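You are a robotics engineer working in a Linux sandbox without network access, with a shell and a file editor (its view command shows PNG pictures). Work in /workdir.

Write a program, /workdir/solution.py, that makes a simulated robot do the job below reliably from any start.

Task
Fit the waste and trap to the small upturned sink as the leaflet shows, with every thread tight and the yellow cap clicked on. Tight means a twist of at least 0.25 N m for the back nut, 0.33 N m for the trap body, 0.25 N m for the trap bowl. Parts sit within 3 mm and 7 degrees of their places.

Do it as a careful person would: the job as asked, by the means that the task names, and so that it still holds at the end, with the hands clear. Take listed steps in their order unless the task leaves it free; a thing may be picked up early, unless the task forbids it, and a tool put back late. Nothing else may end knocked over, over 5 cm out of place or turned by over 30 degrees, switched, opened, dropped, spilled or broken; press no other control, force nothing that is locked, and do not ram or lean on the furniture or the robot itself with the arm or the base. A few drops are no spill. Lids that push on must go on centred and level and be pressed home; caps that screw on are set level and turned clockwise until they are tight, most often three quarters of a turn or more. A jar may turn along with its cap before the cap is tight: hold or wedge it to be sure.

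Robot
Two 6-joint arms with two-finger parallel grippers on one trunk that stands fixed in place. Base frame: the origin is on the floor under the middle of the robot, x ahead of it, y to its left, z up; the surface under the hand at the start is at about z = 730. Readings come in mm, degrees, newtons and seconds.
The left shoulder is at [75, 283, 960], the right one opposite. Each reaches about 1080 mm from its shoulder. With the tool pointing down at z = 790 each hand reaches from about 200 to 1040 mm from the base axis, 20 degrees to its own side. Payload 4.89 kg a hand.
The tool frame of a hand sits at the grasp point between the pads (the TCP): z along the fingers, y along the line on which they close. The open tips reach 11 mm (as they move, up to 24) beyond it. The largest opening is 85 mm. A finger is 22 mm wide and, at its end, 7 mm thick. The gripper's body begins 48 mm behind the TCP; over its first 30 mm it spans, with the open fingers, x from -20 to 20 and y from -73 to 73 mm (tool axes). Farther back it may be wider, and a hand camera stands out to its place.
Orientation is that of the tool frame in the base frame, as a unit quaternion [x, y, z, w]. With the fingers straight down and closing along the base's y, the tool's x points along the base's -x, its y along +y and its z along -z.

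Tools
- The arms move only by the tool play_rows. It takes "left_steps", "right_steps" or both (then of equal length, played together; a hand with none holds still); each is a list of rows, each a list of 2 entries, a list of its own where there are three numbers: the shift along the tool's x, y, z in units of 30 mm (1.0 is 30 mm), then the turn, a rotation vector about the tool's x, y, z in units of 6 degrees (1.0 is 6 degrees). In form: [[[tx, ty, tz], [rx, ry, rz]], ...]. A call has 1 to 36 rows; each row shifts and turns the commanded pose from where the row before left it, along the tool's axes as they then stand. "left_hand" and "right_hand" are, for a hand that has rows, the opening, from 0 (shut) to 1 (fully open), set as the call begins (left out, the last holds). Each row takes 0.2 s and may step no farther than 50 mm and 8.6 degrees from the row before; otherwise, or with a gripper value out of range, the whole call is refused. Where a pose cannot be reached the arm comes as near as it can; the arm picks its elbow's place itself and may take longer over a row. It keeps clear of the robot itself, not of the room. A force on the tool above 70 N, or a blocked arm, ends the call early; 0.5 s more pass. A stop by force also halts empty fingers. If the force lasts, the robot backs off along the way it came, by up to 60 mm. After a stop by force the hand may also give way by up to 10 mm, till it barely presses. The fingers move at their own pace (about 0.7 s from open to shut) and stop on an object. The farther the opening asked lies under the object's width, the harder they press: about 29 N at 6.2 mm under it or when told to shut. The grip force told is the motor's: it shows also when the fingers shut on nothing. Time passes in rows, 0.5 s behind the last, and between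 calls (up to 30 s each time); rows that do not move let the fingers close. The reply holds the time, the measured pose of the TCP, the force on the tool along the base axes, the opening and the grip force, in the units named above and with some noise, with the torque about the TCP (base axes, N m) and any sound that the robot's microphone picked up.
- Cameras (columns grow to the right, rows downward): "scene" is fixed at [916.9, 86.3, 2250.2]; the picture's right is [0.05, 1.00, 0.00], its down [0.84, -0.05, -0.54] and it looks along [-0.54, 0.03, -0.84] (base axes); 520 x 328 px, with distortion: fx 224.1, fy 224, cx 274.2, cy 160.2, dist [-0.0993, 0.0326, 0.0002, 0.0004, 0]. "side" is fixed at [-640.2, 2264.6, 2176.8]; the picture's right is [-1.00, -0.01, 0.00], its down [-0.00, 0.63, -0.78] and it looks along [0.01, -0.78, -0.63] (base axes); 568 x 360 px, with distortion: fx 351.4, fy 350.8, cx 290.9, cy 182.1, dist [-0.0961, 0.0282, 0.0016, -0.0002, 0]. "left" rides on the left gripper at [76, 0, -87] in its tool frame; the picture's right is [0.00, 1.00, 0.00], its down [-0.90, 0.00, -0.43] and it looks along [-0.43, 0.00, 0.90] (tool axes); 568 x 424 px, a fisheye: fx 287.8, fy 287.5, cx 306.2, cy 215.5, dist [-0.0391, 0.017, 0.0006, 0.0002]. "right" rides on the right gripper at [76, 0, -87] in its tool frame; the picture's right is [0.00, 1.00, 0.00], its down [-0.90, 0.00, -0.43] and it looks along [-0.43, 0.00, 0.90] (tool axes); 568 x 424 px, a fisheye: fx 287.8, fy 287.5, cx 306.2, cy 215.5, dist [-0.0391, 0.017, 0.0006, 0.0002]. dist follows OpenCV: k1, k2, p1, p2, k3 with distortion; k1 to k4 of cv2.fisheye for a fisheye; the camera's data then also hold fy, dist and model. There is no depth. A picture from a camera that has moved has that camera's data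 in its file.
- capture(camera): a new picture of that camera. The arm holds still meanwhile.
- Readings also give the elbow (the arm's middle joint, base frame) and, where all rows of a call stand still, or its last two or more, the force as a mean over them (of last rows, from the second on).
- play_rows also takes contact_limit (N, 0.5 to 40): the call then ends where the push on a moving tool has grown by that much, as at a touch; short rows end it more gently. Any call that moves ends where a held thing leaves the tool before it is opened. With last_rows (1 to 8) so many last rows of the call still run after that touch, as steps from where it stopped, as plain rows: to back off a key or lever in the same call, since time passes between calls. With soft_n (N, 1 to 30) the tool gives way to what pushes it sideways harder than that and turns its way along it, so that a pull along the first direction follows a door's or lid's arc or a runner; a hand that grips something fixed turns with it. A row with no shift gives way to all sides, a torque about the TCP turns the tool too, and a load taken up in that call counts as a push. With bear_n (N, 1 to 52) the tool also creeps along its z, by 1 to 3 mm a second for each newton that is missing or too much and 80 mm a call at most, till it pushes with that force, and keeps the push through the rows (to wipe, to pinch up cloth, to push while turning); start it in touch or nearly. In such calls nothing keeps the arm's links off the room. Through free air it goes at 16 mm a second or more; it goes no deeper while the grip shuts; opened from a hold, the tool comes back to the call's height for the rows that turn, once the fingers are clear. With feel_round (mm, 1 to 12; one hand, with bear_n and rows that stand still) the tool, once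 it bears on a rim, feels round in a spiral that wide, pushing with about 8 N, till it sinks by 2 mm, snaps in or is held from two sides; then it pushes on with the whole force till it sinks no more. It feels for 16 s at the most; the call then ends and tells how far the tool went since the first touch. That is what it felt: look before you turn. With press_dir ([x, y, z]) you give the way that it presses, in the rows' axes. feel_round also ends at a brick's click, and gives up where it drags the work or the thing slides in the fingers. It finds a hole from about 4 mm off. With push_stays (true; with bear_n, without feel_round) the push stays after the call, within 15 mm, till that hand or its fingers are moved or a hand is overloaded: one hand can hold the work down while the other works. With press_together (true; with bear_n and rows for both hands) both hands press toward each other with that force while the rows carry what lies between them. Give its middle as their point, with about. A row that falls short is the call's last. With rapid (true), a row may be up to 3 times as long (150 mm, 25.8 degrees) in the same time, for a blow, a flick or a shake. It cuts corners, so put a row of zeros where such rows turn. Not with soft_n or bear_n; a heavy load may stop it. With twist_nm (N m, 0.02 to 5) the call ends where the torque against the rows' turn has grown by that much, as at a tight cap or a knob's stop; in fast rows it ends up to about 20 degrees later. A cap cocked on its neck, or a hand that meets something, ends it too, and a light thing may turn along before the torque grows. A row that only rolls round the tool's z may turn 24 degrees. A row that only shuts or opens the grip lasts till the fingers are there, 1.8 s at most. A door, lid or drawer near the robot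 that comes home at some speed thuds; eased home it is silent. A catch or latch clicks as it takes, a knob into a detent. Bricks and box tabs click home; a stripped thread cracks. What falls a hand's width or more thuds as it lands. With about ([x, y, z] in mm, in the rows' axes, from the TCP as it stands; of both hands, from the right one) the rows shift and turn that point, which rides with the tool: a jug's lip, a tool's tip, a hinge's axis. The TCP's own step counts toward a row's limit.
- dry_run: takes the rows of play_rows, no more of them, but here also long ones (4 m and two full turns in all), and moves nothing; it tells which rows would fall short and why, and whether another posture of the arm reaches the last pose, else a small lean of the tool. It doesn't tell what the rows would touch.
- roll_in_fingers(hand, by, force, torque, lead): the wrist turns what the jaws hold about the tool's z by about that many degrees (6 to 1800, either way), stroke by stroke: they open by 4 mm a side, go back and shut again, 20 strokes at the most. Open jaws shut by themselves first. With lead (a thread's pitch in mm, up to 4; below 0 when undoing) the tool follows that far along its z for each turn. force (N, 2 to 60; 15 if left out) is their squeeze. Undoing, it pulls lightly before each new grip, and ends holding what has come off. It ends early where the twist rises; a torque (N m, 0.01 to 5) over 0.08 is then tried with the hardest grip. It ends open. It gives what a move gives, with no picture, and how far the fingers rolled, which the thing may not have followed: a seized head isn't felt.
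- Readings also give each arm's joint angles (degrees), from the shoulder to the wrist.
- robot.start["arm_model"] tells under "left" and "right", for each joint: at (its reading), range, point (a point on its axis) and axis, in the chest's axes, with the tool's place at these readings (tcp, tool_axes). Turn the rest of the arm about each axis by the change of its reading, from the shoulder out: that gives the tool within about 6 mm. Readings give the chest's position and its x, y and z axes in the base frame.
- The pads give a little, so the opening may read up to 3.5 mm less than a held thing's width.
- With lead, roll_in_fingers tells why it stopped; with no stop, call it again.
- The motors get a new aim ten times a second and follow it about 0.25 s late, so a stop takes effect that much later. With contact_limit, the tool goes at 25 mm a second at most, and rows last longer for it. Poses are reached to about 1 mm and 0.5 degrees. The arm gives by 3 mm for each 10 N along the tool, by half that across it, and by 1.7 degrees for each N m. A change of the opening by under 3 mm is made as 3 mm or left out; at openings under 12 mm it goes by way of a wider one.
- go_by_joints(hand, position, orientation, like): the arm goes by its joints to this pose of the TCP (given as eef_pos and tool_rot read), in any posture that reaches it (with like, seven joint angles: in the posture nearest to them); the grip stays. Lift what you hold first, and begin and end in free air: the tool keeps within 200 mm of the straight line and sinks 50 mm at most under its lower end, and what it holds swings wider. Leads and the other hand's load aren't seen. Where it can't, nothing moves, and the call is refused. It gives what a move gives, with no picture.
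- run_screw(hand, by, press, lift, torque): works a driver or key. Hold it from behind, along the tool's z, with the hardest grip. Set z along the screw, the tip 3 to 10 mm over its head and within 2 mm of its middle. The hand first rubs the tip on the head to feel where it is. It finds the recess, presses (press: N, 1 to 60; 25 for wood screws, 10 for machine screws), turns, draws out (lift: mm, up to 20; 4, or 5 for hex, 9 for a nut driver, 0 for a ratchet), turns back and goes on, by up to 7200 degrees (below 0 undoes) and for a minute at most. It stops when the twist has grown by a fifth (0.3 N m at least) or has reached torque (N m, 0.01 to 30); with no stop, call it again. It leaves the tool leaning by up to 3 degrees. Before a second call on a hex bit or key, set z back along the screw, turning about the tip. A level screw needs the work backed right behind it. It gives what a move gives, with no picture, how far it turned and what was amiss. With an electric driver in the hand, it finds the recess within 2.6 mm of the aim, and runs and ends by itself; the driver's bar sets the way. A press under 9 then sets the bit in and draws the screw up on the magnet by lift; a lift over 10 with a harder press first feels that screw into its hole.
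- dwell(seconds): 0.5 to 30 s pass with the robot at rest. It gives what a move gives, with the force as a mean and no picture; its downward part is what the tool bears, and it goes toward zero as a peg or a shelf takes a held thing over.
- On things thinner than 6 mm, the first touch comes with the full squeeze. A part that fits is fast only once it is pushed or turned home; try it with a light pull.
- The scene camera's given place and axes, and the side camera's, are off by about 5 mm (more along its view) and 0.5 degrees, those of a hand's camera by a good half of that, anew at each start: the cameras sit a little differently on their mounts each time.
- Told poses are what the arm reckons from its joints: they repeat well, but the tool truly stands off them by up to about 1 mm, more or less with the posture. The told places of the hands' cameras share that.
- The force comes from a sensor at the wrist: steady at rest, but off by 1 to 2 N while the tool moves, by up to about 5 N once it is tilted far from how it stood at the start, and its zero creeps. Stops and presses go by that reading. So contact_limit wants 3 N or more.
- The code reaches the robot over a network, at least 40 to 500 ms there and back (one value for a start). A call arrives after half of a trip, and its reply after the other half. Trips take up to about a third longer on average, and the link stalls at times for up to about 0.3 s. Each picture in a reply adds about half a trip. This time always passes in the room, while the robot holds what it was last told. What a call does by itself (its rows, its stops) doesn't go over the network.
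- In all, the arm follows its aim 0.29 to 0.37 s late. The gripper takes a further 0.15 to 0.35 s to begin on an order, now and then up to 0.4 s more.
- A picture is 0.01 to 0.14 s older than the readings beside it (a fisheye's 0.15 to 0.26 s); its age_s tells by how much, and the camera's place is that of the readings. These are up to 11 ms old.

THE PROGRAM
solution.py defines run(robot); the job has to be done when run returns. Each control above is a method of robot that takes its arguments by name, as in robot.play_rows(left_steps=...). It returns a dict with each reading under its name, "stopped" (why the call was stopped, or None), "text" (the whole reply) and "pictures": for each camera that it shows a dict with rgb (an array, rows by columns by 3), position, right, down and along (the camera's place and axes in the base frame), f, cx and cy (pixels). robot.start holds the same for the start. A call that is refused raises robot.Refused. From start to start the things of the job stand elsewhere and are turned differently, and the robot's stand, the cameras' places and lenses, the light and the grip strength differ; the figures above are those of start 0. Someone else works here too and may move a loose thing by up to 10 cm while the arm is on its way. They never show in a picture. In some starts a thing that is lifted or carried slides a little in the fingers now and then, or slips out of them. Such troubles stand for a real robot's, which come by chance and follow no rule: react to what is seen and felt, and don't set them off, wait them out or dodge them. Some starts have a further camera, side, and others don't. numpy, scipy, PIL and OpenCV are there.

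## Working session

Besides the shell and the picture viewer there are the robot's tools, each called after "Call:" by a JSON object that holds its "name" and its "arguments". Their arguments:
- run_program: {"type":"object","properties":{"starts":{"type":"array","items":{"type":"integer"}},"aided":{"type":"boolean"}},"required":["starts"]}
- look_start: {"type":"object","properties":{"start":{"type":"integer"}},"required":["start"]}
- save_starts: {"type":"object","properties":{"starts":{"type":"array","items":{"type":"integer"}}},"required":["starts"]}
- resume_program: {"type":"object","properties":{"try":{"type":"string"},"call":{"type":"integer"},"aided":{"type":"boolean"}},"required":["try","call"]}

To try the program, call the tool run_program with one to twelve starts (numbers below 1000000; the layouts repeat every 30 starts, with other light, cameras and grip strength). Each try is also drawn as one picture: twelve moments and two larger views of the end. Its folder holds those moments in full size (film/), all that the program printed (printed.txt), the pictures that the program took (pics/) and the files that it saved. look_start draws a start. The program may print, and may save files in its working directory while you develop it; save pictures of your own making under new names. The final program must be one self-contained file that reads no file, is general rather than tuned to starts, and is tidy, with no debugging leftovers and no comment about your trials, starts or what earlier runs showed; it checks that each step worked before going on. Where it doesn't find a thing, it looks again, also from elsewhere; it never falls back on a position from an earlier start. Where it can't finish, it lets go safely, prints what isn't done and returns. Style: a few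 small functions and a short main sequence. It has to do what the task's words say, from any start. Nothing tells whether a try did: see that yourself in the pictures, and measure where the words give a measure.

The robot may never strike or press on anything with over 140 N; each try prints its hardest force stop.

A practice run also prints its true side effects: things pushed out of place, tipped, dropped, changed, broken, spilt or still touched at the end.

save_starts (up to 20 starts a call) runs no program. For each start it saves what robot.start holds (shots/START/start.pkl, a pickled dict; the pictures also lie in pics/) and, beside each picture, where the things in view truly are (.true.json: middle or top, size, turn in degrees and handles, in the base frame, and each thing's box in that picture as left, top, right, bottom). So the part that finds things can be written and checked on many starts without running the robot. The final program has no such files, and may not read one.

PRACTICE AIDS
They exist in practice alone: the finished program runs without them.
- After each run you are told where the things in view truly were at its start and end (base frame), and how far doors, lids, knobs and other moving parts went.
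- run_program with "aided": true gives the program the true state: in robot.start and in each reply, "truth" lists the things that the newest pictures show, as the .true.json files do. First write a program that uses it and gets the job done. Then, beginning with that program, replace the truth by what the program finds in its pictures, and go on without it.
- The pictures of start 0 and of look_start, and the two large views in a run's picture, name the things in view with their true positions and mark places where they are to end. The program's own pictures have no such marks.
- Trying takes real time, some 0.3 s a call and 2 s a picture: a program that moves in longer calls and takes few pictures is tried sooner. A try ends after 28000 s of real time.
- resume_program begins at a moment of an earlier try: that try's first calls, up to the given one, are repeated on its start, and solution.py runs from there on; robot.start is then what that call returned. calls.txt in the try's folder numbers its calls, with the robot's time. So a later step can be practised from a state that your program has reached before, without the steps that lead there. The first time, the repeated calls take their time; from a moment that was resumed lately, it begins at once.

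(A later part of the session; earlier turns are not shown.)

```bash
cd /workdir; cat > tab2.py <<'E'
import json,pickle,glob
import numpy as np
A={}
for s in range(30):
    T={}
    for f in glob.glob(f'shots/{s}/pics/*.true.json'):
        for t in json.load(open(f))['things']:
            T[(t['name'],tuple(t['centre']))]=t
    d=pickle.load(open(f'shots/{s}/start.pkl','rb'))
    sink=[t for k,t in T.items() if 'sink' in k[0]][0]
    c=np.array(sink['centre'])
    for k,t in T.items():
        A.setdefault(k[0],[]).append((s,t,c))
    print(s,c[:2],sink['yaw'],list(d['pictures'].keys()),d['pictures']['left']['rgb'].shape,d['pictures']['left']['f'],d['pictures']['left']['cx'],d['pictures']['left']['cy'],d['pictures']['left']['model'],d['pictures']['scene']['rgb'].shape, d['pictures']['scene']['position'])
for n in ['back nut','blanking cap','dip tube','overflow collar','tail seal','trap body','trap bowl','waste leaflet']:
    print(n)
    for s,t,c in A[n]:
        r=np.array(t['centre'])-c
        print(f"  {s:2d} rel {r[0]:5.0f} {r[1]:5.0f} z {t['centre'][2]:.0f} yaw {t['yaw']:5.0f} tilt {t['tilt']}",end=' |' if s%2==0 else '\n')
    print()
print({k:len(v) for k,v in A.items()})
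E
python3 tab2.py
```

```text
0 [570. -65.] -90.0 ['scene', 'right', 'left', 'side'] (424, 568, 3) 287.8 306.2 215.5 fisheye (328, 520, 3) [ 916.9   86.3 2250.2]
1 [620.  35.] -90.0 ['scene', 'right', 'left', 'side'] (424, 568, 3) 287.8 306.2 215.5 fisheye (328, 520, 3) [-874.1 2724.7 2288.9]
2 [470. -65.] -90.0 ['scene', 'right', 'left', 'side'] (424, 568, 3) 287.8 306.2 215.5 fisheye (328, 520, 3) [ -14.5   -7.1 1490.1]
3 [570. -65.] -90.0 ['scene', 'right', 'left', 'side'] (424, 568, 3) 287.8 306.2 215.5 fisheye (328, 520, 3) [-381.2 2397.  1982.7]
4 [420.  35.] -90.0 ['scene', 'right', 'left', 'side'] (424, 568, 3) 287.8 306.2 215.5 fisheye (328, 520, 3) [-484.8 2781.8 2270.9]
5 [520. -15.] -90.0 ['scene', 'right', 'left', 'side'] (424, 568, 3) 287.8 306.2 215.5 fisheye (328, 520, 3) [ 720.7 -464.8 2081.7]
6 [570.  35.] -90.0 ['scene', 'right', 'left', 'side'] (424, 568, 3) 287.8 306.2 215.5 fisheye (328, 520, 3) [ 687.9 1104.7 2341.7]
7 [470.  35.] -90.0 ['scene', 'right', 'left', 'side'] (424, 568, 3) 287.8 306.2 215.5 fisheye (328, 520, 3) [-810.6 2813.5 2206.1]
8 [620.  35.] -90.0 ['scene', 'right', 'left', 'side'] (424, 568, 3) 287.8 306.2 215.5 fisheye (328, 520, 3) [ 986.9  196.  2241.3]
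9 [470. -65.] -90.0 ['scene', 'right', 'left', 'side'] (424, 568, 3) 287.8 306.2 215.5 fisheye (328, 520, 3) [ 975.6 1436.  1593. ]
10 [620.  35.] -90.0 ['scene', 'right', 'left', 'side'] (424, 568, 3) 287.8 306.2 215.5 fisheye (328, 520, 3) [1004.3 -401.6 1980.5]
11 [ 420. -115.] -90.0 ['scene', 'right', 'left', 'side'] (424, 568, 3) 287.8 306.2 215.5 fisheye (328, 520, 3) [ -18.3  -20.8 1489. ]
12 [570. -15.] -90.0 ['scene', 'right', 'left', 'side'] (424, 568, 3) 287.8 306.2 215.5 fisheye (328, 520, 3) [-560.8 2703.6 1255.9]
13 [420. -15.] -90.0 ['scene', 'right', 'left', 'side'] (424, 568, 3) 287.8 306.2 215.5 fisheye (328, 520, 3) [ 566.8 2271.2 1671.4]
14 [570. -65.] -90.0 ['scene', 'right', 'left', 'side'] (424, 568, 3) 287.8 306.2 215.5 fisheye (328, 520, 3) [-306.4 2635.4 2339.6]
15 [570.  35.] -90.0 ['scene', 'right', 'left', 'side'] (424, 568, 3) 287.8 306.2 215.5 fisheye (328, 520, 3) [1041.5  608.8 2167.1]
16 [620.  35.] -90.0 ['scene', 'right', 'left', 'side'] (424, 568, 3) 287.8 306.2 215.5 fisheye (328, 520, 3) [ 822.9 -289.5 2182. ]
17 [ 520. -115.] -90.0 ['scene', 'right', 'left', 'side'] (424, 568, 3) 287.8 306.2 215.5 fisheye (328, 520, 3) [ 799.1 -271.9 2199.7]
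18 [620. -15.] -90.0 ['scene', 'right', 'left', 'side'] (424, 568, 3) 287.8 306.2 215.5 fisheye (328, 520, 3) [-631.6 2723.9 2259.1]
19 [420.  35.] -90.0 ['scene', 'right', 'left', 'side'] (424, 568, 3) 287.8 306.2 215.5 fisheye (328, 520, 3) [ 617.9 1972.1 1386.2]
20 [420. -65.] -90.0 ['scene', 'right', 'left', 'side'] (424, 568, 3) 287.8 306.2 215.5 fisheye (328, 520, 3) [ 870.5 -436.9 1831.4]
21 [470. -65.] -90.0 ['scene', 'right', 'left', 'side'] (424, 568, 3) 287.8 306.2 215.5 fisheye (328, 520, 3) [ 850.7  -31.7 2141.3]
22 [520.  35.] -90.0 ['scene', 'right', 'left', 'side'] (424, 568, 3) 287.8 306.2 215.5 fisheye (328, 520, 3) [-793.2 2800.  2185. ]
23 [470. -65.] -90.0 ['scene', 'right', 'left', 'side'] (424, 568, 3) 287.8 306.2 215.5 fisheye (328, 520, 3) [ 717.   180.9 2327. ]
24 [ 620. -115.] -90.0 ['scene', 'right', 'left', 'side'] (424, 568, 3) 287.8 306.2 215.5 fisheye (328, 520, 3) [ -11.   -21.2 1497.6]
25 [470.  35.] -90.0 ['scene', 'right', 'left', 'side'] (424, 568, 3) 287.8 306.2 215.5 fisheye (328, 520, 3) [ 745.1 -296.6 2084.4]
26 [570.  35.] -90.0 ['scene', 'right', 'left', 'side'] (424, 568, 3) 287.8 306.2 215.5 fisheye (328, 520, 3) [-1137.5  2313.8  2032.6]
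27 [520.  35.] -90.0 ['scene', 'right', 'left', 'side'] (424, 568, 3) 287.8 306.2 215.5 fisheye (328, 520, 3) [-259.2 1835.1 2249.7]
28 [470.  35.] -90.0 ['scene', 'right', 'left', 'side'] (424, 568, 3) 287.8 306.2 215.5 fisheye (328, 520, 3) [ 962.1 1140.7 1971.8]
29 [570.  35.] -90.0 ['scene', 'right', 'left', 'side'] (424, 568, 3) 287.8 306.2 215.5 fisheye (328, 520, 3) [-399.7 2649.4 1613.9]
back nut
   0 rel    85   343 z 742 yaw    21 tilt 12 |   1 rel   -57   361 z 737 yaw    13 tilt 0
   2 rel    19   348 z 742 yaw   -28 tilt 11 |   3 rel    63   316 z 747 yaw    26 tilt 0
   4 rel    34   306 z 747 yaw    73 tilt 0 |   5 rel    13   327 z 745 yaw   -14 tilt 18
   6 rel    92   315 z 747 yaw   166 tilt 0 |   7 rel    45   306 z 747 yaw   -13 tilt 0
   8 rel    19   323 z 746 yaw  -176 tilt 20 |   9 rel    38   310 z 747 yaw   -91 tilt 0
  10 rel   -11   324 z 746 yaw  -166 tilt 20 |  11 rel    27   278 z 747 yaw    38 tilt 0
  12 rel    51   284 z 747 yaw    77 tilt 0 |  13 rel   -70   354 z 737 yaw   163 tilt 0
  14 rel   -81   348 z 737 yaw   -67 tilt 0 |  15 rel     1   365 z 737 yaw    32 tilt 0
  16 rel   -58   364 z 737 yaw  -103 tilt 0 |  17 rel    73   270 z 747 yaw   116 tilt 0
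  18 rel   -52   350 z 737 yaw    -7 tilt 0 |  19 rel   -72   359 z 737 yaw   143 tilt 0
  20 rel     5   360 z 737 yaw  -138 tilt 0 |  21 rel    71   343 z 743 yaw  -142 tilt 12
  22 rel    63   294 z 747 yaw    93 tilt 0 |  23 rel    68   330 z 744 yaw  -162 tilt 16
  24 rel    51   350 z 737 yaw   -20 tilt 0 |  25 rel    12   327 z 745 yaw    25 tilt 18
  26 rel    89   314 z 747 yaw   154 tilt 0 |  27 rel    44   329 z 745 yaw  -102 tilt 17
  28 rel    45   357 z 737 yaw    33 tilt 0 |  29 rel   -18   369 z 737 yaw   101 tilt 0

blanking cap
   0 rel    57  -292 z 749 yaw   175 tilt 0 |   1 rel   -50  -318 z 749 yaw   148 tilt 0
   2 rel    41  -337 z 739 yaw   -90 tilt 0 |   3 rel    67  -319 z 749 yaw    -8 tilt 0
   4 rel    47  -355 z 739 yaw  -170 tilt 0 |   5 rel    14  -244 z 749 yaw    96 tilt 0
   6 rel    73  -343 z 739 yaw   -36 tilt 0 |   7 rel   -22  -358 z 739 yaw    90 tilt 180
   8 rel    35  -240 z 749 yaw  -103 tilt 0 |   9 rel    52  -344 z 739 yaw   -78 tilt 0
  10 rel   -21  -201 z 749 yaw   -77 tilt 0 |  11 rel   -27  -253 z 749 yaw   -65 tilt 0
  12 rel   175   -88 z 739 yaw  -138 tilt 0 |  13 rel   170   -98 z 741 yaw    96 tilt 90
  14 rel  -117  -358 z 739 yaw   171 tilt 180 |  15 rel   192  -231 z 739 yaw   -91 tilt 180
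  16 rel    55  -356 z 739 yaw  -170 tilt 180 |  17 rel    67  -344 z 739 yaw   -84 tilt 0
  18 rel    -1  -225 z 749 yaw    99 tilt 0 |  19 rel   118  -340 z 739 yaw   150 tilt 0
  20 rel   -35  -267 z 749 yaw  -144 tilt 0 |  21 rel     4  -197 z 749 yaw     8 tilt 0
  22 rel   114  -340 z 739 yaw    72 tilt 0 |  23 rel   132  -307 z 749 yaw  -124 tilt 0
  24 rel  -110  -341 z 741 yaw   174 tilt 90 |  25 rel   130  -314 z 749 yaw  -118 tilt 0
  26 rel     3  -183 z 749 yaw   164 tilt 0 |  27 rel     5  -334 z 741 yaw  -155 tilt 90
  28 rel   -34  -280 z 749 yaw    31 tilt 0 |  29 rel   -21  -314 z 749 yaw  -101 tilt 0

dip tube
   0 rel  -149  -212 z 775 yaw  -121 tilt 0 |   1 rel   133  -272 z 775 yaw  -111 tilt 0
   2 rel  -117  -371 z 744 yaw  -180 tilt 90 |   3 rel   182   -75 z 754 yaw   -20 tilt 72
   4 rel   121  -314 z 775 yaw    -2 tilt 0 |   5 rel   147  -278 z 775 yaw    40 tilt 0
   6 rel    24  -315 z 775 yaw     3 tilt 0 |   7 rel   186  -280 z 744 yaw   -97 tilt 90
   8 rel    90  -310 z 775 yaw   -23 tilt 0 |   9 rel   188   -48 z 744 yaw   -90 tilt 90
  10 rel   185  -394 z 744 yaw  -106 tilt 90 |  11 rel   132  -279 z 775 yaw    59 tilt 0
  12 rel   -77  -381 z 744 yaw  -179 tilt 90 |  13 rel    75  -314 z 775 yaw  -176 tilt 0
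  14 rel   118  -352 z 765 yaw   104 tilt 0 |  15 rel   -97  -382 z 744 yaw    -2 tilt 90
  16 rel   -34  -357 z 765 yaw   -79 tilt 0 |  17 rel   144  -262 z 775 yaw   -18 tilt 0
  18 rel    23  -358 z 765 yaw   142 tilt 0 |  19 rel    53  -268 z 775 yaw    89 tilt 0
  20 rel     3  -194 z 775 yaw    33 tilt 0 |  21 rel   -63  -311 z 775 yaw   -40 tilt 0
  22 rel   -28  -360 z 744 yaw  -180 tilt 90 |  23 rel    64  -338 z 765 yaw    39 tilt 0
  24 rel   -69  -200 z 775 yaw  -159 tilt 0 |  25 rel   -37  -179 z 775 yaw    21 tilt 0
  26 rel   183   -21 z 753 yaw    96 tilt 74 |  27 rel   126  -319 z 775 yaw   -95 tilt 0
  28 rel   -26  -372 z 744 yaw   176 tilt 90 |  29 rel   -37  -362 z 744 yaw     3 tilt 90

overflow collar
   0 rel    28   199 z 751 yaw    71 tilt 0 |   1 rel    11   185 z 751 yaw     0 tilt 0
   2 rel    11   185 z 751 yaw     0 tilt 0 |   3 rel    21   203 z 751 yaw   -88 tilt 0
   4 rel    11   185 z 751 yaw     0 tilt 0 |   5 rel    11   185 z 751 yaw     0 tilt 0
   6 rel    11   185 z 751 yaw     0 tilt 0 |   7 rel    14   185 z 751 yaw  -159 tilt 0
   8 rel     5   230 z 751 yaw   164 tilt 0 |   9 rel    52   218 z 751 yaw   114 tilt 0
  10 rel    39   207 z 751 yaw    32 tilt 0 |  11 rel    11   185 z 751 yaw     0 tilt 0
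  12 rel    11   185 z 751 yaw     0 tilt 0 |  13 rel    11   185 z 751 yaw     0 tilt 0
  14 rel    68   225 z 751 yaw   -95 tilt 0 |  15 rel    11   185 z 751 yaw     0 tilt 0
  16 rel    11   185 z 751 yaw     0 tilt 0 |  17 rel    11   185 z 751 yaw     0 tilt 0
  18 rel    26   183 z 751 yaw     0 tilt 0 |  19 rel    11   185 z 751 yaw     0 tilt 0
  20 rel    11   185 z 751 yaw     0 tilt 0 |  21 rel   -10   233 z 751 yaw   -18 tilt 0
  22 rel    11   185 z 751 yaw     0 tilt 0 |  23 rel    19   192 z 751 yaw   134 tilt 0
  24 rel    63   198 z 751 yaw   -18 tilt 0 |  25 rel    11   185 z 751 yaw     0 tilt 0
  26 rel    11   185 z 751 yaw     0 tilt 0 |  27 rel    66   204 z 751 yaw   -90 tilt 0
  28 rel    22   200 z 751 yaw    17 tilt 0 |  29 rel    34   221 z 751 yaw    71 tilt 0

tail seal
   0 rel   122   186 z 745 yaw   -24 tilt 0 |   1 rel   145   196 z 745 yaw   100 tilt 0
   2 rel   101   185 z 745 yaw    -2 tilt 0 |   3 rel    91   179 z 745 yaw    43 tilt 0
   4 rel   108   197 z 745 yaw    86 tilt 0 |   5 rel   132   186 z 745 yaw   -56 tilt 0
   6 rel   132   224 z 745 yaw     7 tilt 0 |   7 rel   146   221 z 745 yaw  -115 tilt 0
   8 rel   119   189 z 745 yaw  -113 tilt 0 |   9 rel   155   201 z 743 yaw   104 tilt 40
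  10 rel   127   180 z 745 yaw   154 tilt 0 |  11 rel   147   165 z 745 yaw   115 tilt 0
  12 rel   143   179 z 745 yaw   -65 tilt 0 |  13 rel   118   207 z 745 yaw    93 tilt 0
  14 rel   139   226 z 745 yaw   -11 tilt 0 |  15 rel   106   188 z 745 yaw    93 tilt 0
  16 rel   143   170 z 745 yaw  -147 tilt 0 |  17 rel   115   172 z 745 yaw   171 tilt 0
  18 rel   105   184 z 745 yaw   -99 tilt 0 |  19 rel   136   212 z 745 yaw  -147 tilt 0
  20 rel   100   187 z 745 yaw  -115 tilt 0 |  21 rel   111   176 z 745 yaw   -17 tilt 0
  22 rel   136   230 z 745 yaw   -94 tilt 0 |  23 rel   130   225 z 745 yaw   -63 tilt 0
  24 rel   148   199 z 745 yaw   -17 tilt 0 |  25 rel   117   215 z 745 yaw   178 tilt 0
  26 rel   105   230 z 745 yaw   -90 tilt 0 |  27 rel   127   176 z 745 yaw    88 tilt 0
  28 rel   144   171 z 745 yaw    27 tilt 0 |  29 rel   105   230 z 745 yaw   -90 tilt 0

trap body
   0 rel  -120  -301 z 766 yaw   -36 tilt 90 |   1 rel  -145  -298 z 766 yaw   -90 tilt 90
   2 rel  -100  -224 z 773 yaw   -90 tilt 0 |   3 rel  -113  -206 z 767 yaw  -180 tilt 90
   4 rel   -20  -321 z 766 yaw   102 tilt 89 |   5 rel   -83  -352 z 760 yaw     4 tilt 103
   6 rel  -110  -223 z 767 yaw  -157 tilt 90 |   7 rel  -123  -218 z 767 yaw    61 tilt 90
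   8 rel  -165  -292 z 763 yaw    69 tilt 77 |   9 rel   -71  -199 z 767 yaw   -38 tilt 90
  10 rel  -115  -289 z 767 yaw   144 tilt 90 |  11 rel  -100  -225 z 773 yaw   -90 tilt 0
  12 rel   155  -360 z 757 yaw   172 tilt 90 |  13 rel   -99  -330 z 765 yaw   150 tilt 72
  14 rel  -100  -225 z 773 yaw   -90 tilt 0 |  15 rel  -100  -225 z 773 yaw   -90 tilt 0
  16 rel  -149  -187 z 766 yaw   -17 tilt 90 |  17 rel  -134  -196 z 766 yaw    12 tilt 90
  18 rel  -100  -225 z 773 yaw   -90 tilt 0 |  19 rel  -151  -241 z 766 yaw   -88 tilt 90
  20 rel  -167  -253 z 763 yaw   107 tilt 78 |  21 rel  -162  -219 z 764 yaw    55 tilt 74
  22 rel  -106  -221 z 767 yaw    83 tilt 90 |  23 rel  -133  -183 z 766 yaw   -21 tilt 90
  24 rel   -28  -354 z 760 yaw     8 tilt 102 |  25 rel  -118  -249 z 767 yaw  -123 tilt 90
  26 rel   -83  -250 z 767 yaw  -139 tilt 90 |  27 rel   -89  -304 z 767 yaw   -39 tilt 90
  28 rel  -133  -311 z 766 yaw   120 tilt 90 |  29 rel  -117  -229 z 767 yaw    87 tilt 90

trap bowl
   0 rel    19  -203 z 764 yaw   178 tilt 0 |   1 rel    24  -269 z 764 yaw   175 tilt 0
   2 rel     5  -185 z 764 yaw   -90 tilt 0 |   3 rel     1  -306 z 764 yaw    11 tilt 0
   4 rel  -158  -221 z 762 yaw   -13 tilt 20 |   5 rel   106  -354 z 754 yaw   129 tilt 0
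   6 rel   -14  -205 z 764 yaw     0 tilt 0 |   7 rel     5  -185 z 764 yaw   -90 tilt 0
   8 rel    30  -319 z 764 yaw     2 tilt 0 |   9 rel   127  -343 z 759 yaw   137 tilt 12
  10 rel    22  -345 z 759 yaw  -102 tilt 12 |  11 rel     8  -351 z 754 yaw     8 tilt 0
  12 rel    17  -291 z 764 yaw    99 tilt 0 |  13 rel  -105  -185 z 764 yaw   -94 tilt 0
  14 rel    28  -216 z 764 yaw   -84 tilt 0 |  15 rel    24  -347 z 759 yaw  -176 tilt 11
  16 rel     5  -185 z 764 yaw   -90 tilt 0 |  17 rel     5  -185 z 764 yaw   -90 tilt 0
  18 rel   -58  -345 z 759 yaw   -21 tilt 12 |  19 rel   164  -276 z 761 yaw  -167 tilt 16
  20 rel     2  -359 z 754 yaw   -33 tilt 0 |  21 rel   168  -274 z 760 yaw   168 tilt 14
  22 rel     5  -185 z 764 yaw   -90 tilt 0 |  23 rel   -96  -302 z 764 yaw    11 tilt 0
  24 rel    20  -243 z 764 yaw  -160 tilt 0 |  25 rel    37  -355 z 754 yaw  -125 tilt 0
  26 rel   116  -349 z 759 yaw   -33 tilt 11 |  27 rel   -17  -183 z 764 yaw   -55 tilt 0
  28 rel   -30  -187 z 764 yaw   162 tilt 0 |  29 rel   161  -281 z 762 yaw   -28 tilt 18

waste leaflet
   2 rel   328   -35 z 863 yaw   -73 tilt 0 |   3 rel   306   -83 z 863 yaw   -94 tilt 0
   4 rel   327    -8 z 863 yaw  -106 tilt 0 |   6 rel   286   -60 z 863 yaw   -91 tilt 0 |   7 rel   308   -29 z 863 yaw   -89 tilt 0
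   9 rel   324    41 z 863 yaw   -88 tilt 0
  11 rel   294   -24 z 863 yaw   -87 tilt 0
  12 rel   314    -5 z 863 yaw   -98 tilt 0 |  13 rel   325   -26 z 863 yaw   -95 tilt 0
  17 rel   327    41 z 863 yaw   -88 tilt 0
  19 rel   333    11 z 863 yaw   -89 tilt 0
  20 rel   291   -68 z 863 yaw   -87 tilt 0 |  21 rel   308    31 z 863 yaw   -79 tilt 0
  22 rel   305   -68 z 863 yaw   -99 tilt 0 |  23 rel   293   -14 z 863 yaw   -93 tilt 0
  25 rel   320   -47 z 863 yaw  -100 tilt 0
  27 rel   291    54 z 863 yaw   -96 tilt 0
  28 rel   333    24 z 863 yaw  -100 tilt 0 |  29 rel   306     0 z 863 yaw   -91 tilt 0

{'rubber washer': 60, 'overflow collar': 30, 'tail seal': 30, 'dip tube': 30, 'trap seal': 30, 'back nut': 30, 'trap body': 30, 'trap bowl': 30, 'blanking cap': 30, 'small upturned sink': 30, 'wooden parts board': 30, 'palm brush': 3, 'waste leaflet': 19}
```

```bash
mkdir -p /workdir/dev; cd /workdir; cat > dev/base.py <<'E'
import numpy as np, cv2, json, pickle, math
from scipy.spatial.transform import Rotation as Rot

def rotz(d): return Rot.from_euler('z', d, degrees=True).as_matrix()
def roty(d): return Rot.from_euler('y', d, degrees=True).as_matrix()
def rotx(d): return Rot.from_euler('x', d, degrees=True).as_matrix()
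DOWN = np.diag([-1., 1., -1.])

class Arm:
    def __init__(s, robot, side, st):
        s.r, s.side, s.st = robot, side, st
    def upd(s, rep):
        s.st.update(rep); return rep
    @property
    def p(s): return np.array(s.st[s.side + '_eef_pos'], float)
    @property
    def R(s): return Rot.from_quat(s.st[s.side + '_tool_rot']).as_matrix()
    @property
    def F(s): return np.array(s.st[s.side + '_ft_force'], float)
    @property
    def T(s): return np.array(s.st[s.side + '_ft_torque'], float)
    @property
    def w(s): return s.st[s.side + '_grip_width']
    @property
    def q(s): return s.st[s.side + '_joint angles']
    def rows(s, p0, R0, p1, R1, step=40., turn=8.):
        rv = Rot.from_matrix(R0.T @ R1).as_rotvec()
        n = max(1, math.ceil(max(np.linalg.norm(p1 - p0) / step, np.degrees(np.linalg.norm(rv)) / turn)))
        out = []
        for i in range(n):
            Ri = R0 @ Rot.from_rotvec(rv * i / n).as_matrix()
            out.append([list(map(float, Ri.T @ (p1 - p0) / n / 30)), list(map(float, np.degrees(rv) / n / 6))])
        return out
    def play(s, rows, hand=None, **kw):
        rep = None
        for i in range(0, len(rows), 36):
            k = dict(kw); k[s.side + '_steps'] = rows[i:i + 36]
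            if hand is not None and i == 0: k[s.side + '_hand'] = float(np.clip(hand / 85., 0, 1))
            rep = s.upd(s.r.play_rows(**k))
            if rep['stopped']: print('  stopped:', rep['stopped']); break
        return rep
    def go(s, p=None, R=None, hand=None, step=40., turn=8., **kw):
        p = s.p if p is None else np.array(p, float)
        R = s.R if R is None else R
        return s.play(s.rows(s.p, s.R, p, R, step, turn), hand, **kw)
    def still(s, n=2, hand=None, **kw):
        return s.play([[[0, 0, 0], [0, 0, 0]]] * n, hand, **kw)
    def pic(s, name=None):
        rep = s.upd(s.r.capture(camera=s.side))
        pic = rep['pictures'][s.side]
        if name:
            pickle.dump(dict(pic=pic, p=s.p, R=s.R, truth=rep.get('truth'), w=s.w), open(name + '.pkl', 'wb'))
        return pic
    def cam_to(s, c, R, **kw):
        return s.go(np.array(c, float) - R @ np.array([76, 0, -87.]), R, **kw)

def truth(rep, name):
    t = rep.get('truth')
    if isinstance(t, dict): t = t.get('things', t)
    return [x for x in t if x['name'] == name]
E
cat > dev/e1.py <<'E'
def run(robot):
    st = dict(robot.start)
    print(json.dumps(st['truth'])[:600])
    L, R = Arm(robot, 'left', st), Arm(robot, 'right', st)
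    c = np.array([778, 6, 863.])
    Rt = roty(-40) @ DOWN
    look = Rt @ np.array([-0.43, 0, 0.9])
    print(look)
    R.go([480, -158, 1100], Rt)
    rep=R.cam_to(c - look * 330 + [0,0,30], Rt); print(rep['text']); print(rep.keys(), rep['pictures'].keys()); R.pic('leaf_all')
    for i, (dy, dz) in enumerate([(-130, 75), (0, 75), (130, 75), (130, -20), (0, -20), (-130, -20)]):
        t = c + [dz * 0.6, dy, dz] - np.array([15,0,25])
        R.cam_to(t - look * 215, Rt); R.pic(f'leaf{i}')
        print(R.p, R.q)
E
cat dev/base.py dev/e1.py > solution.py
```

```text
(no output)
```

Call:
{"name": "run_program", "arguments": {"starts": [7], "aided": true}}

```text
start 7: the program ran to its end; ended at 14 s after 15 calls; force stops 0; side effects: none; picture: runs/004_start7/film.png
truly, at the start (base frame, mm): rubber washer middle [370.0, 220.0, 751.0], turned -90.0 degrees; overflow collar middle [484.0, 220.0, 751.0], turned -159.0 degrees; rubber washer middle [370.0, 305.0, 751.0], turned -90.0 degrees; tail seal middle [616.0, 256.0, 745.0], turned -115.0 degrees; dip tube middle [656.0, -245.0, 744.0], turned -97.0 degrees; trap seal middle [570.0, -150.0, 751.0], turned -90.0 degrees; back nut middle [515.0, 341.0, 747.0], turned -13.0 degrees; trap body middle [347.0, -183.0, 767.0], turned 61.0 degrees; trap bowl middle [475.0, -150.0, 764.0], turned -90.0 degrees; blanking cap middle [448.0, -323.0, 739.0], turned 90.0 degrees; small upturned sink middle [470.0, 35.0, 811.0], turned -90.0 degrees; waste leaflet middle [778.0, 6.0, 863.0], turned -89.0 degrees; wooden parts board middle [470.0, 35.0, 742.0], turned -90.0 degrees
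truly, at the end (base frame, mm): rubber washer middle [370.0, 220.0, 751.0], turned -90.0 degrees; overflow collar middle [484.0, 220.0, 751.0], turned -159.0 degrees; rubber washer middle [370.0, 305.0, 751.0], turned -90.0 degrees; tail seal middle [616.0, 256.0, 745.0], turned -115.0 degrees; dip tube middle [656.0, -245.0, 744.0], turned -97.0 degrees; trap seal middle [570.0, -150.0, 751.0], turned -90.0 degrees; back nut middle [515.0, 341.0, 747.0], turned -13.0 degrees; trap body middle [347.0, -183.0, 767.0], turned 61.0 degrees; trap bowl middle [475.0, -150.0, 764.0], turned -90.0 degrees; blanking cap middle [448.0, -323.0, 739.0], turned 90.0 degrees; waste leaflet middle [778.0, 6.0, 863.0], turned -89.0 degrees; small upturned sink middle [470.0, 35.0, 811.0], turned -90.0 degrees; wooden parts board middle [470.0, 35.0, 742.0], turned -90.0 degrees
[{"name": "rubber washer", "centre": [370.0, 220.0, 751.0], "size": [57.0, 57.0, 5.0], "yaw": -90.0, "tilt": 0, "foot_top_z": [749.0, 754.0]}, {"name": "overflow collar", "centre": [484.0, 220.0, 751.0], "size": [84.0, 53.0, 22.0], "yaw": -159.0, "tilt": 0, "foot_top_z": [740.0, 762.0]}, {"name": "rubber washer", "centre": [370.0, 305.0, 751.0], "size": [57.0, 57.0, 5.0], "yaw": -90.0, "tilt": 0, "foot_top_z": [749.0, 754.0]}, {"name": "tail seal", "centre": [616.0, 256.0, 745.0], "size": [38.0, 38.0, 11.0], "yaw": -115.0, "tilt": 0, "foot_top_z": [740.0, 751.0]}, {"name": "dip tube", "centre"
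[ 0.90790796  0.         -0.41304133]
time_s: 3.9
left_eef_pos: [484.8, 349.0, 1042.3]
left_tool_rot: [-0.001, 1.0, 0.0, 0.001]
left_ft_force: [0.5, 0.5, 0.4]
left_ft_torque: [-0.07, 0.06, 0.0]
left_grip_width: 85.2
left_grasp_force: 0.0
left_joint angles: [-8.6, -9.7, 0.0, 113.7, 104.1, 90.0, -8.6]
left_elbow: [-10.0, 402.0, 1379.0]
right_eef_pos: [592.7, 6.7, 1011.1]
right_tool_rot: [0.0, 0.94, -0.003, 0.34]
right_ft_force: [1.6, -0.8, -3.0]
right_ft_torque: [0.11, -0.12, 0.09]
right_grip_width: 85.2
right_grasp_force: 0.1
right_joint angles: [35.0, 20.1, 0.0, 103.7, 158.0, 111.7, 28.2]
right_elbow: [175.9, -331.0, 1358.9]
right joints allow a turn about the tool's z of: [140.0, -200.0]
chest position: [0.0, 0.2, 960.0]
chest axes: [[1.0, 0.0001, -0.0001], [-0.0001, 1.0, -0.0001], [0.0001, 0.0001, 1.0]]
dict_keys(['stopped', 'text', 'time_s', 'left_eef_pos', 'left_tool_rot', 'left_ft_force', 'left_ft_torque', 'left_grip_width', 'left_grasp_force', 'left_joint angles', 'left_elbow', 'right_eef_pos', 'right_tool_rot', 'right_ft_force', 'right_ft_torque', 'right_grip_width', 'right_grasp_force', 'right_joint angles', 'right_elbow', "right joints allow a turn about the tool's z of", 'chest position', 'chest axes', 'truth', 'pictures']) dict_keys([])
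[ 727.6 -123.5  984.3] [16.9, 25.8, 0.0, 101.3, 166.1, 100.5, 13.2]
[726.6   6.  983. ] [28.2, 33.8, 0.0, 87.7, 158.1, 107.6, 22.4]
[726.2 135.7 984.2] [37.2, 44.4, 0.0, 68.0, 146.0, 112.8, 30.1]
[670.9 135.5 888.7] [39.9, 46.3, 0.0, 80.6, 160.1, 114.4, 32.4]
[669.3   6.7 889.5] [30.8, 37.0, 0.0, 99.1, 171.7, 109.1, 24.5]
[ 669.5 -124.   889.2] [18.8, 30.1, 0.0, 113.3, 181.8, 102.1, 14.9]
```

```bash
cd /workdir; ls -R runs/004_start7; cat runs/004_start7/calls.txt | head -30; python3 - <<'E'
import pickle,cv2,numpy as np
d='runs/004_start7/'
def L(n):
    im=pickle.load(open(d+n+'.pkl','rb'))['pic']['rgb'][::-1,::-1,::-1]
    return cv2.resize(im,None,fx=2,fy=2,interpolation=cv2.INTER_CUBIC)
cv2.imwrite('pics/leaf_all.png',L('leaf_all'))
for i in range(6): cv2.imwrite(f'pics/leaf{i}.png',L(f'leaf{i}'))
E
```

```text
runs/004_start7:
calls.txt
film
film.png
leaf0.pkl
leaf1.pkl
leaf2.pkl
leaf3.pkl
leaf4.pkl
leaf5.pkl
leaf_all.pkl
pics
printed.txt
solution.py

runs/004_start7/film:
00_0s.png
01_0s.png
02_6s.png
03_6s.png
04_6s.png
05_6s.png
06_12s.png
07_12s.png
08_12s.png
09_12s.png
10_14s.png
11_14s.png

runs/004_start7/pics:
000_left.json
000_left.png
000_right.json
000_right.png
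000_scene.json
000_scene.png
000_side.json
000_side.png
003_right.json
003_right.png
006_right.json
006_right.png
008_right.json
008_right.png
010_right.json
010_right.png
012_right.json
012_right.png
015_right.json
015_right.png
017_right.json
017_right.png
1 2.0 s play_rows
2 3.9 s play_rows
3 4.0 s capture
4 5.7 s play_rows
5 5.8 s capture
6 7.3 s play_rows
7 7.4 s capture
8 9.2 s play_rows
9 9.2 s capture
10 10.6 s play_rows
11 10.7 s capture
12 12.2 s play_rows
13 12.3 s capture
14 13.9 s play_rows
15 13.9 s capture
```

View /workdir/pics/leaf_all.png

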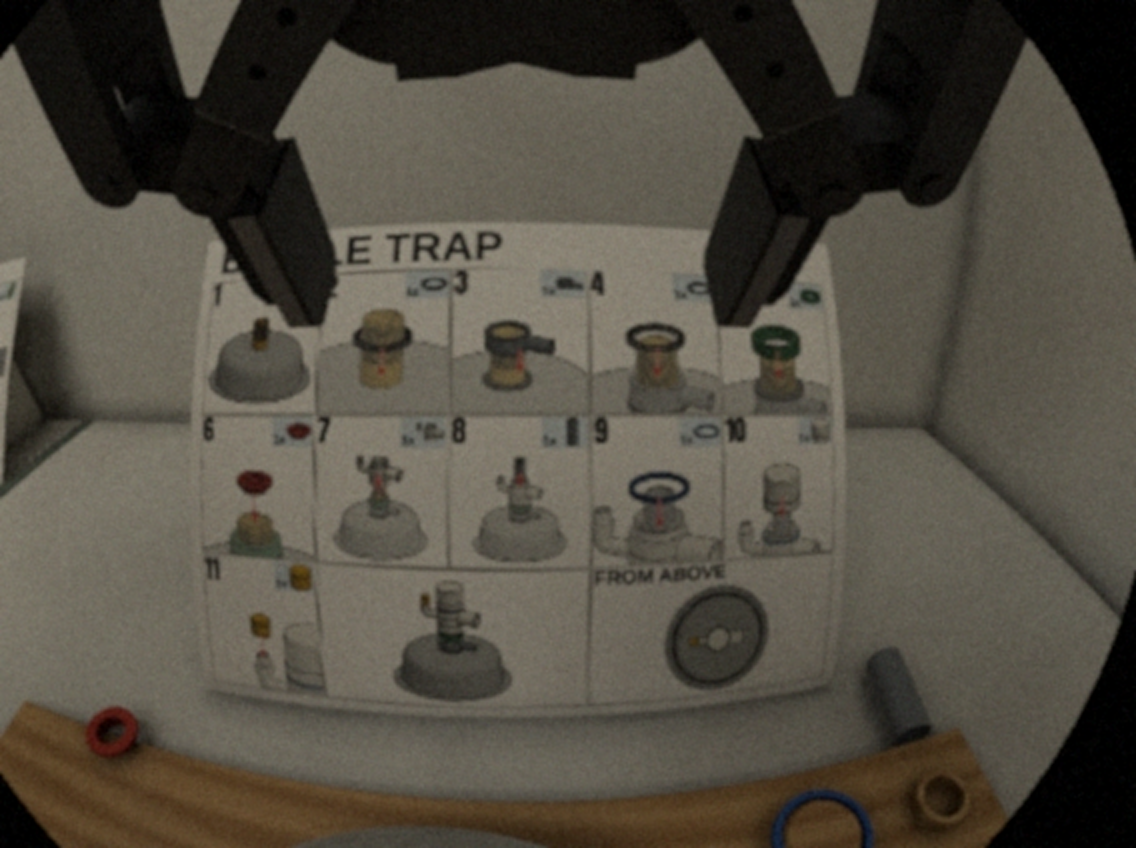

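View /workdir/pics/leaf1.png

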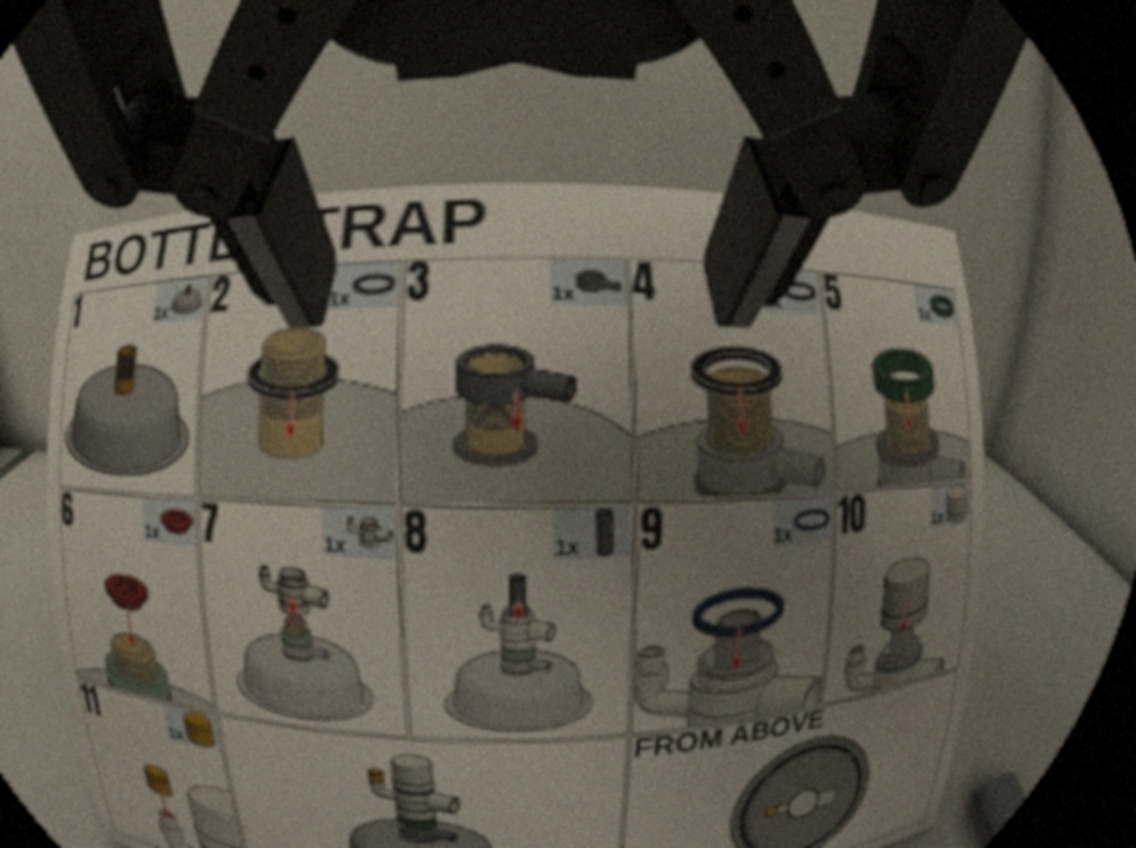

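View /workdir/pics/leaf4.png

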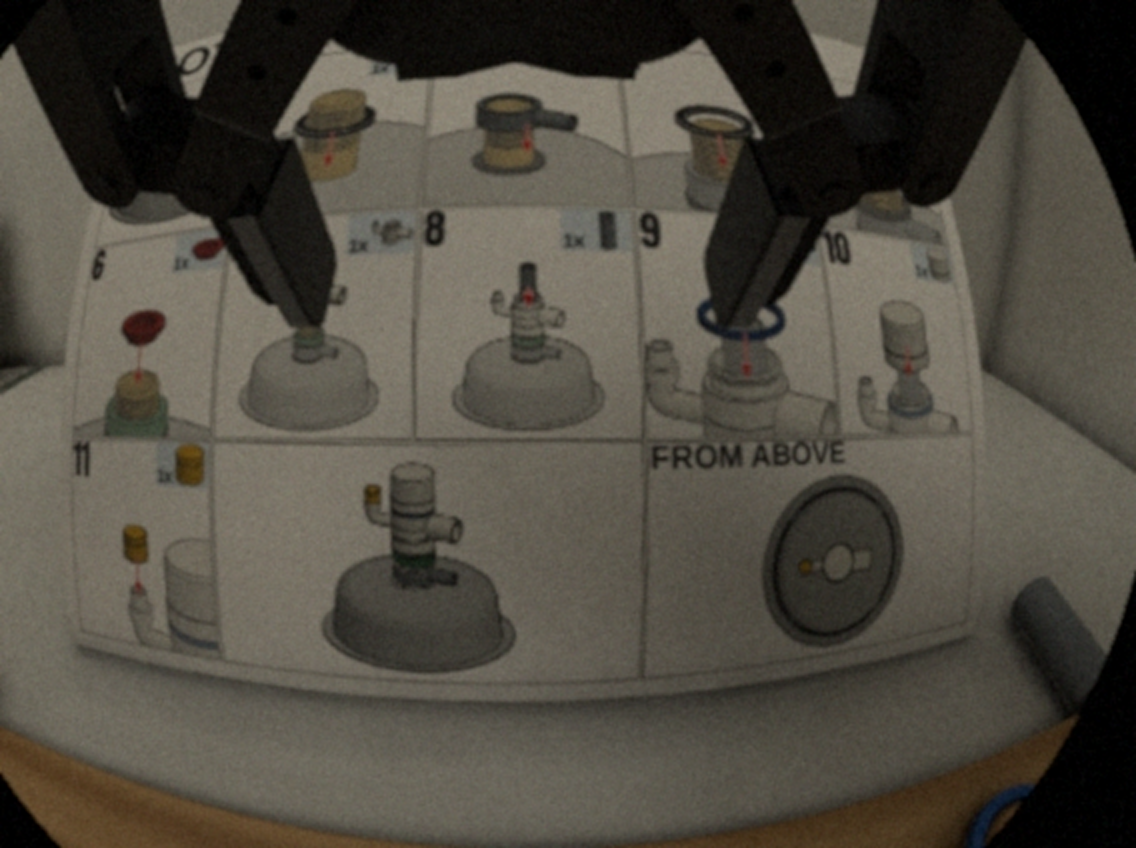

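View /workdir/runs/004_start7/film.png

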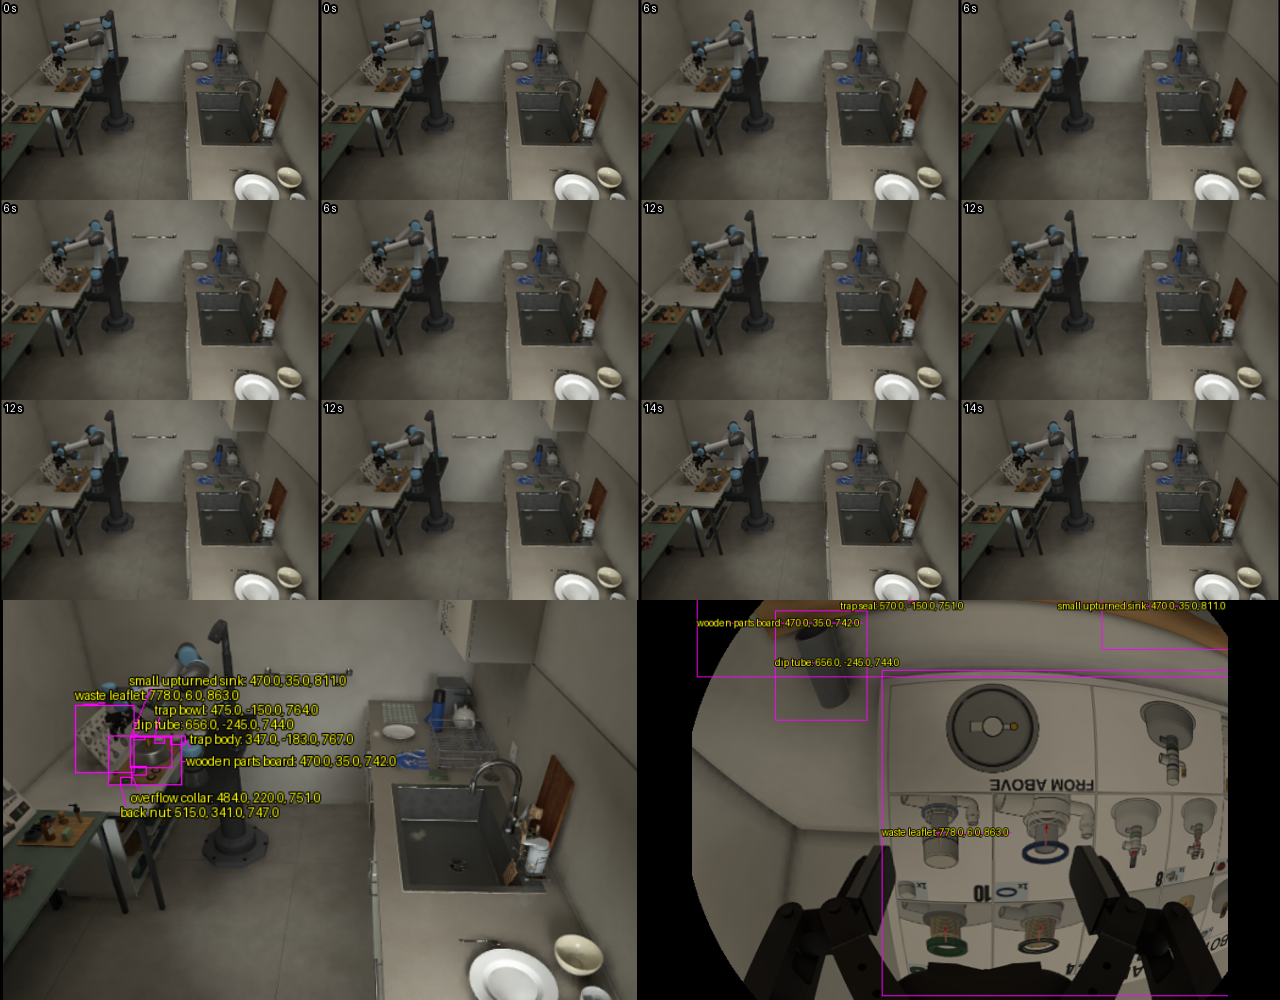

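```bash
cd /workdir; python3 - <<'E'
import pickle,cv2,numpy as np
ims=[]
for s in range(30):
    d=pickle.load(open(f'shots/{s}/start.pkl','rb'))
    im=d['pictures']['right']['rgb'][:300,60:,::-1].copy()
    cv2.putText(im,str(s),(5,25),0,0.9,(0,255,0),2)
    ims.append(im)
for k in range(3):
    sub=ims[k*10:k*10+10]+[np.zeros_like(ims[0])]*2
    cv2.imwrite(f'pics/m{k}.png',np.vstack([np.hstack(sub[i*3:i*3+3]) for i in range(4)]))
E
```

```text
(no output)
```

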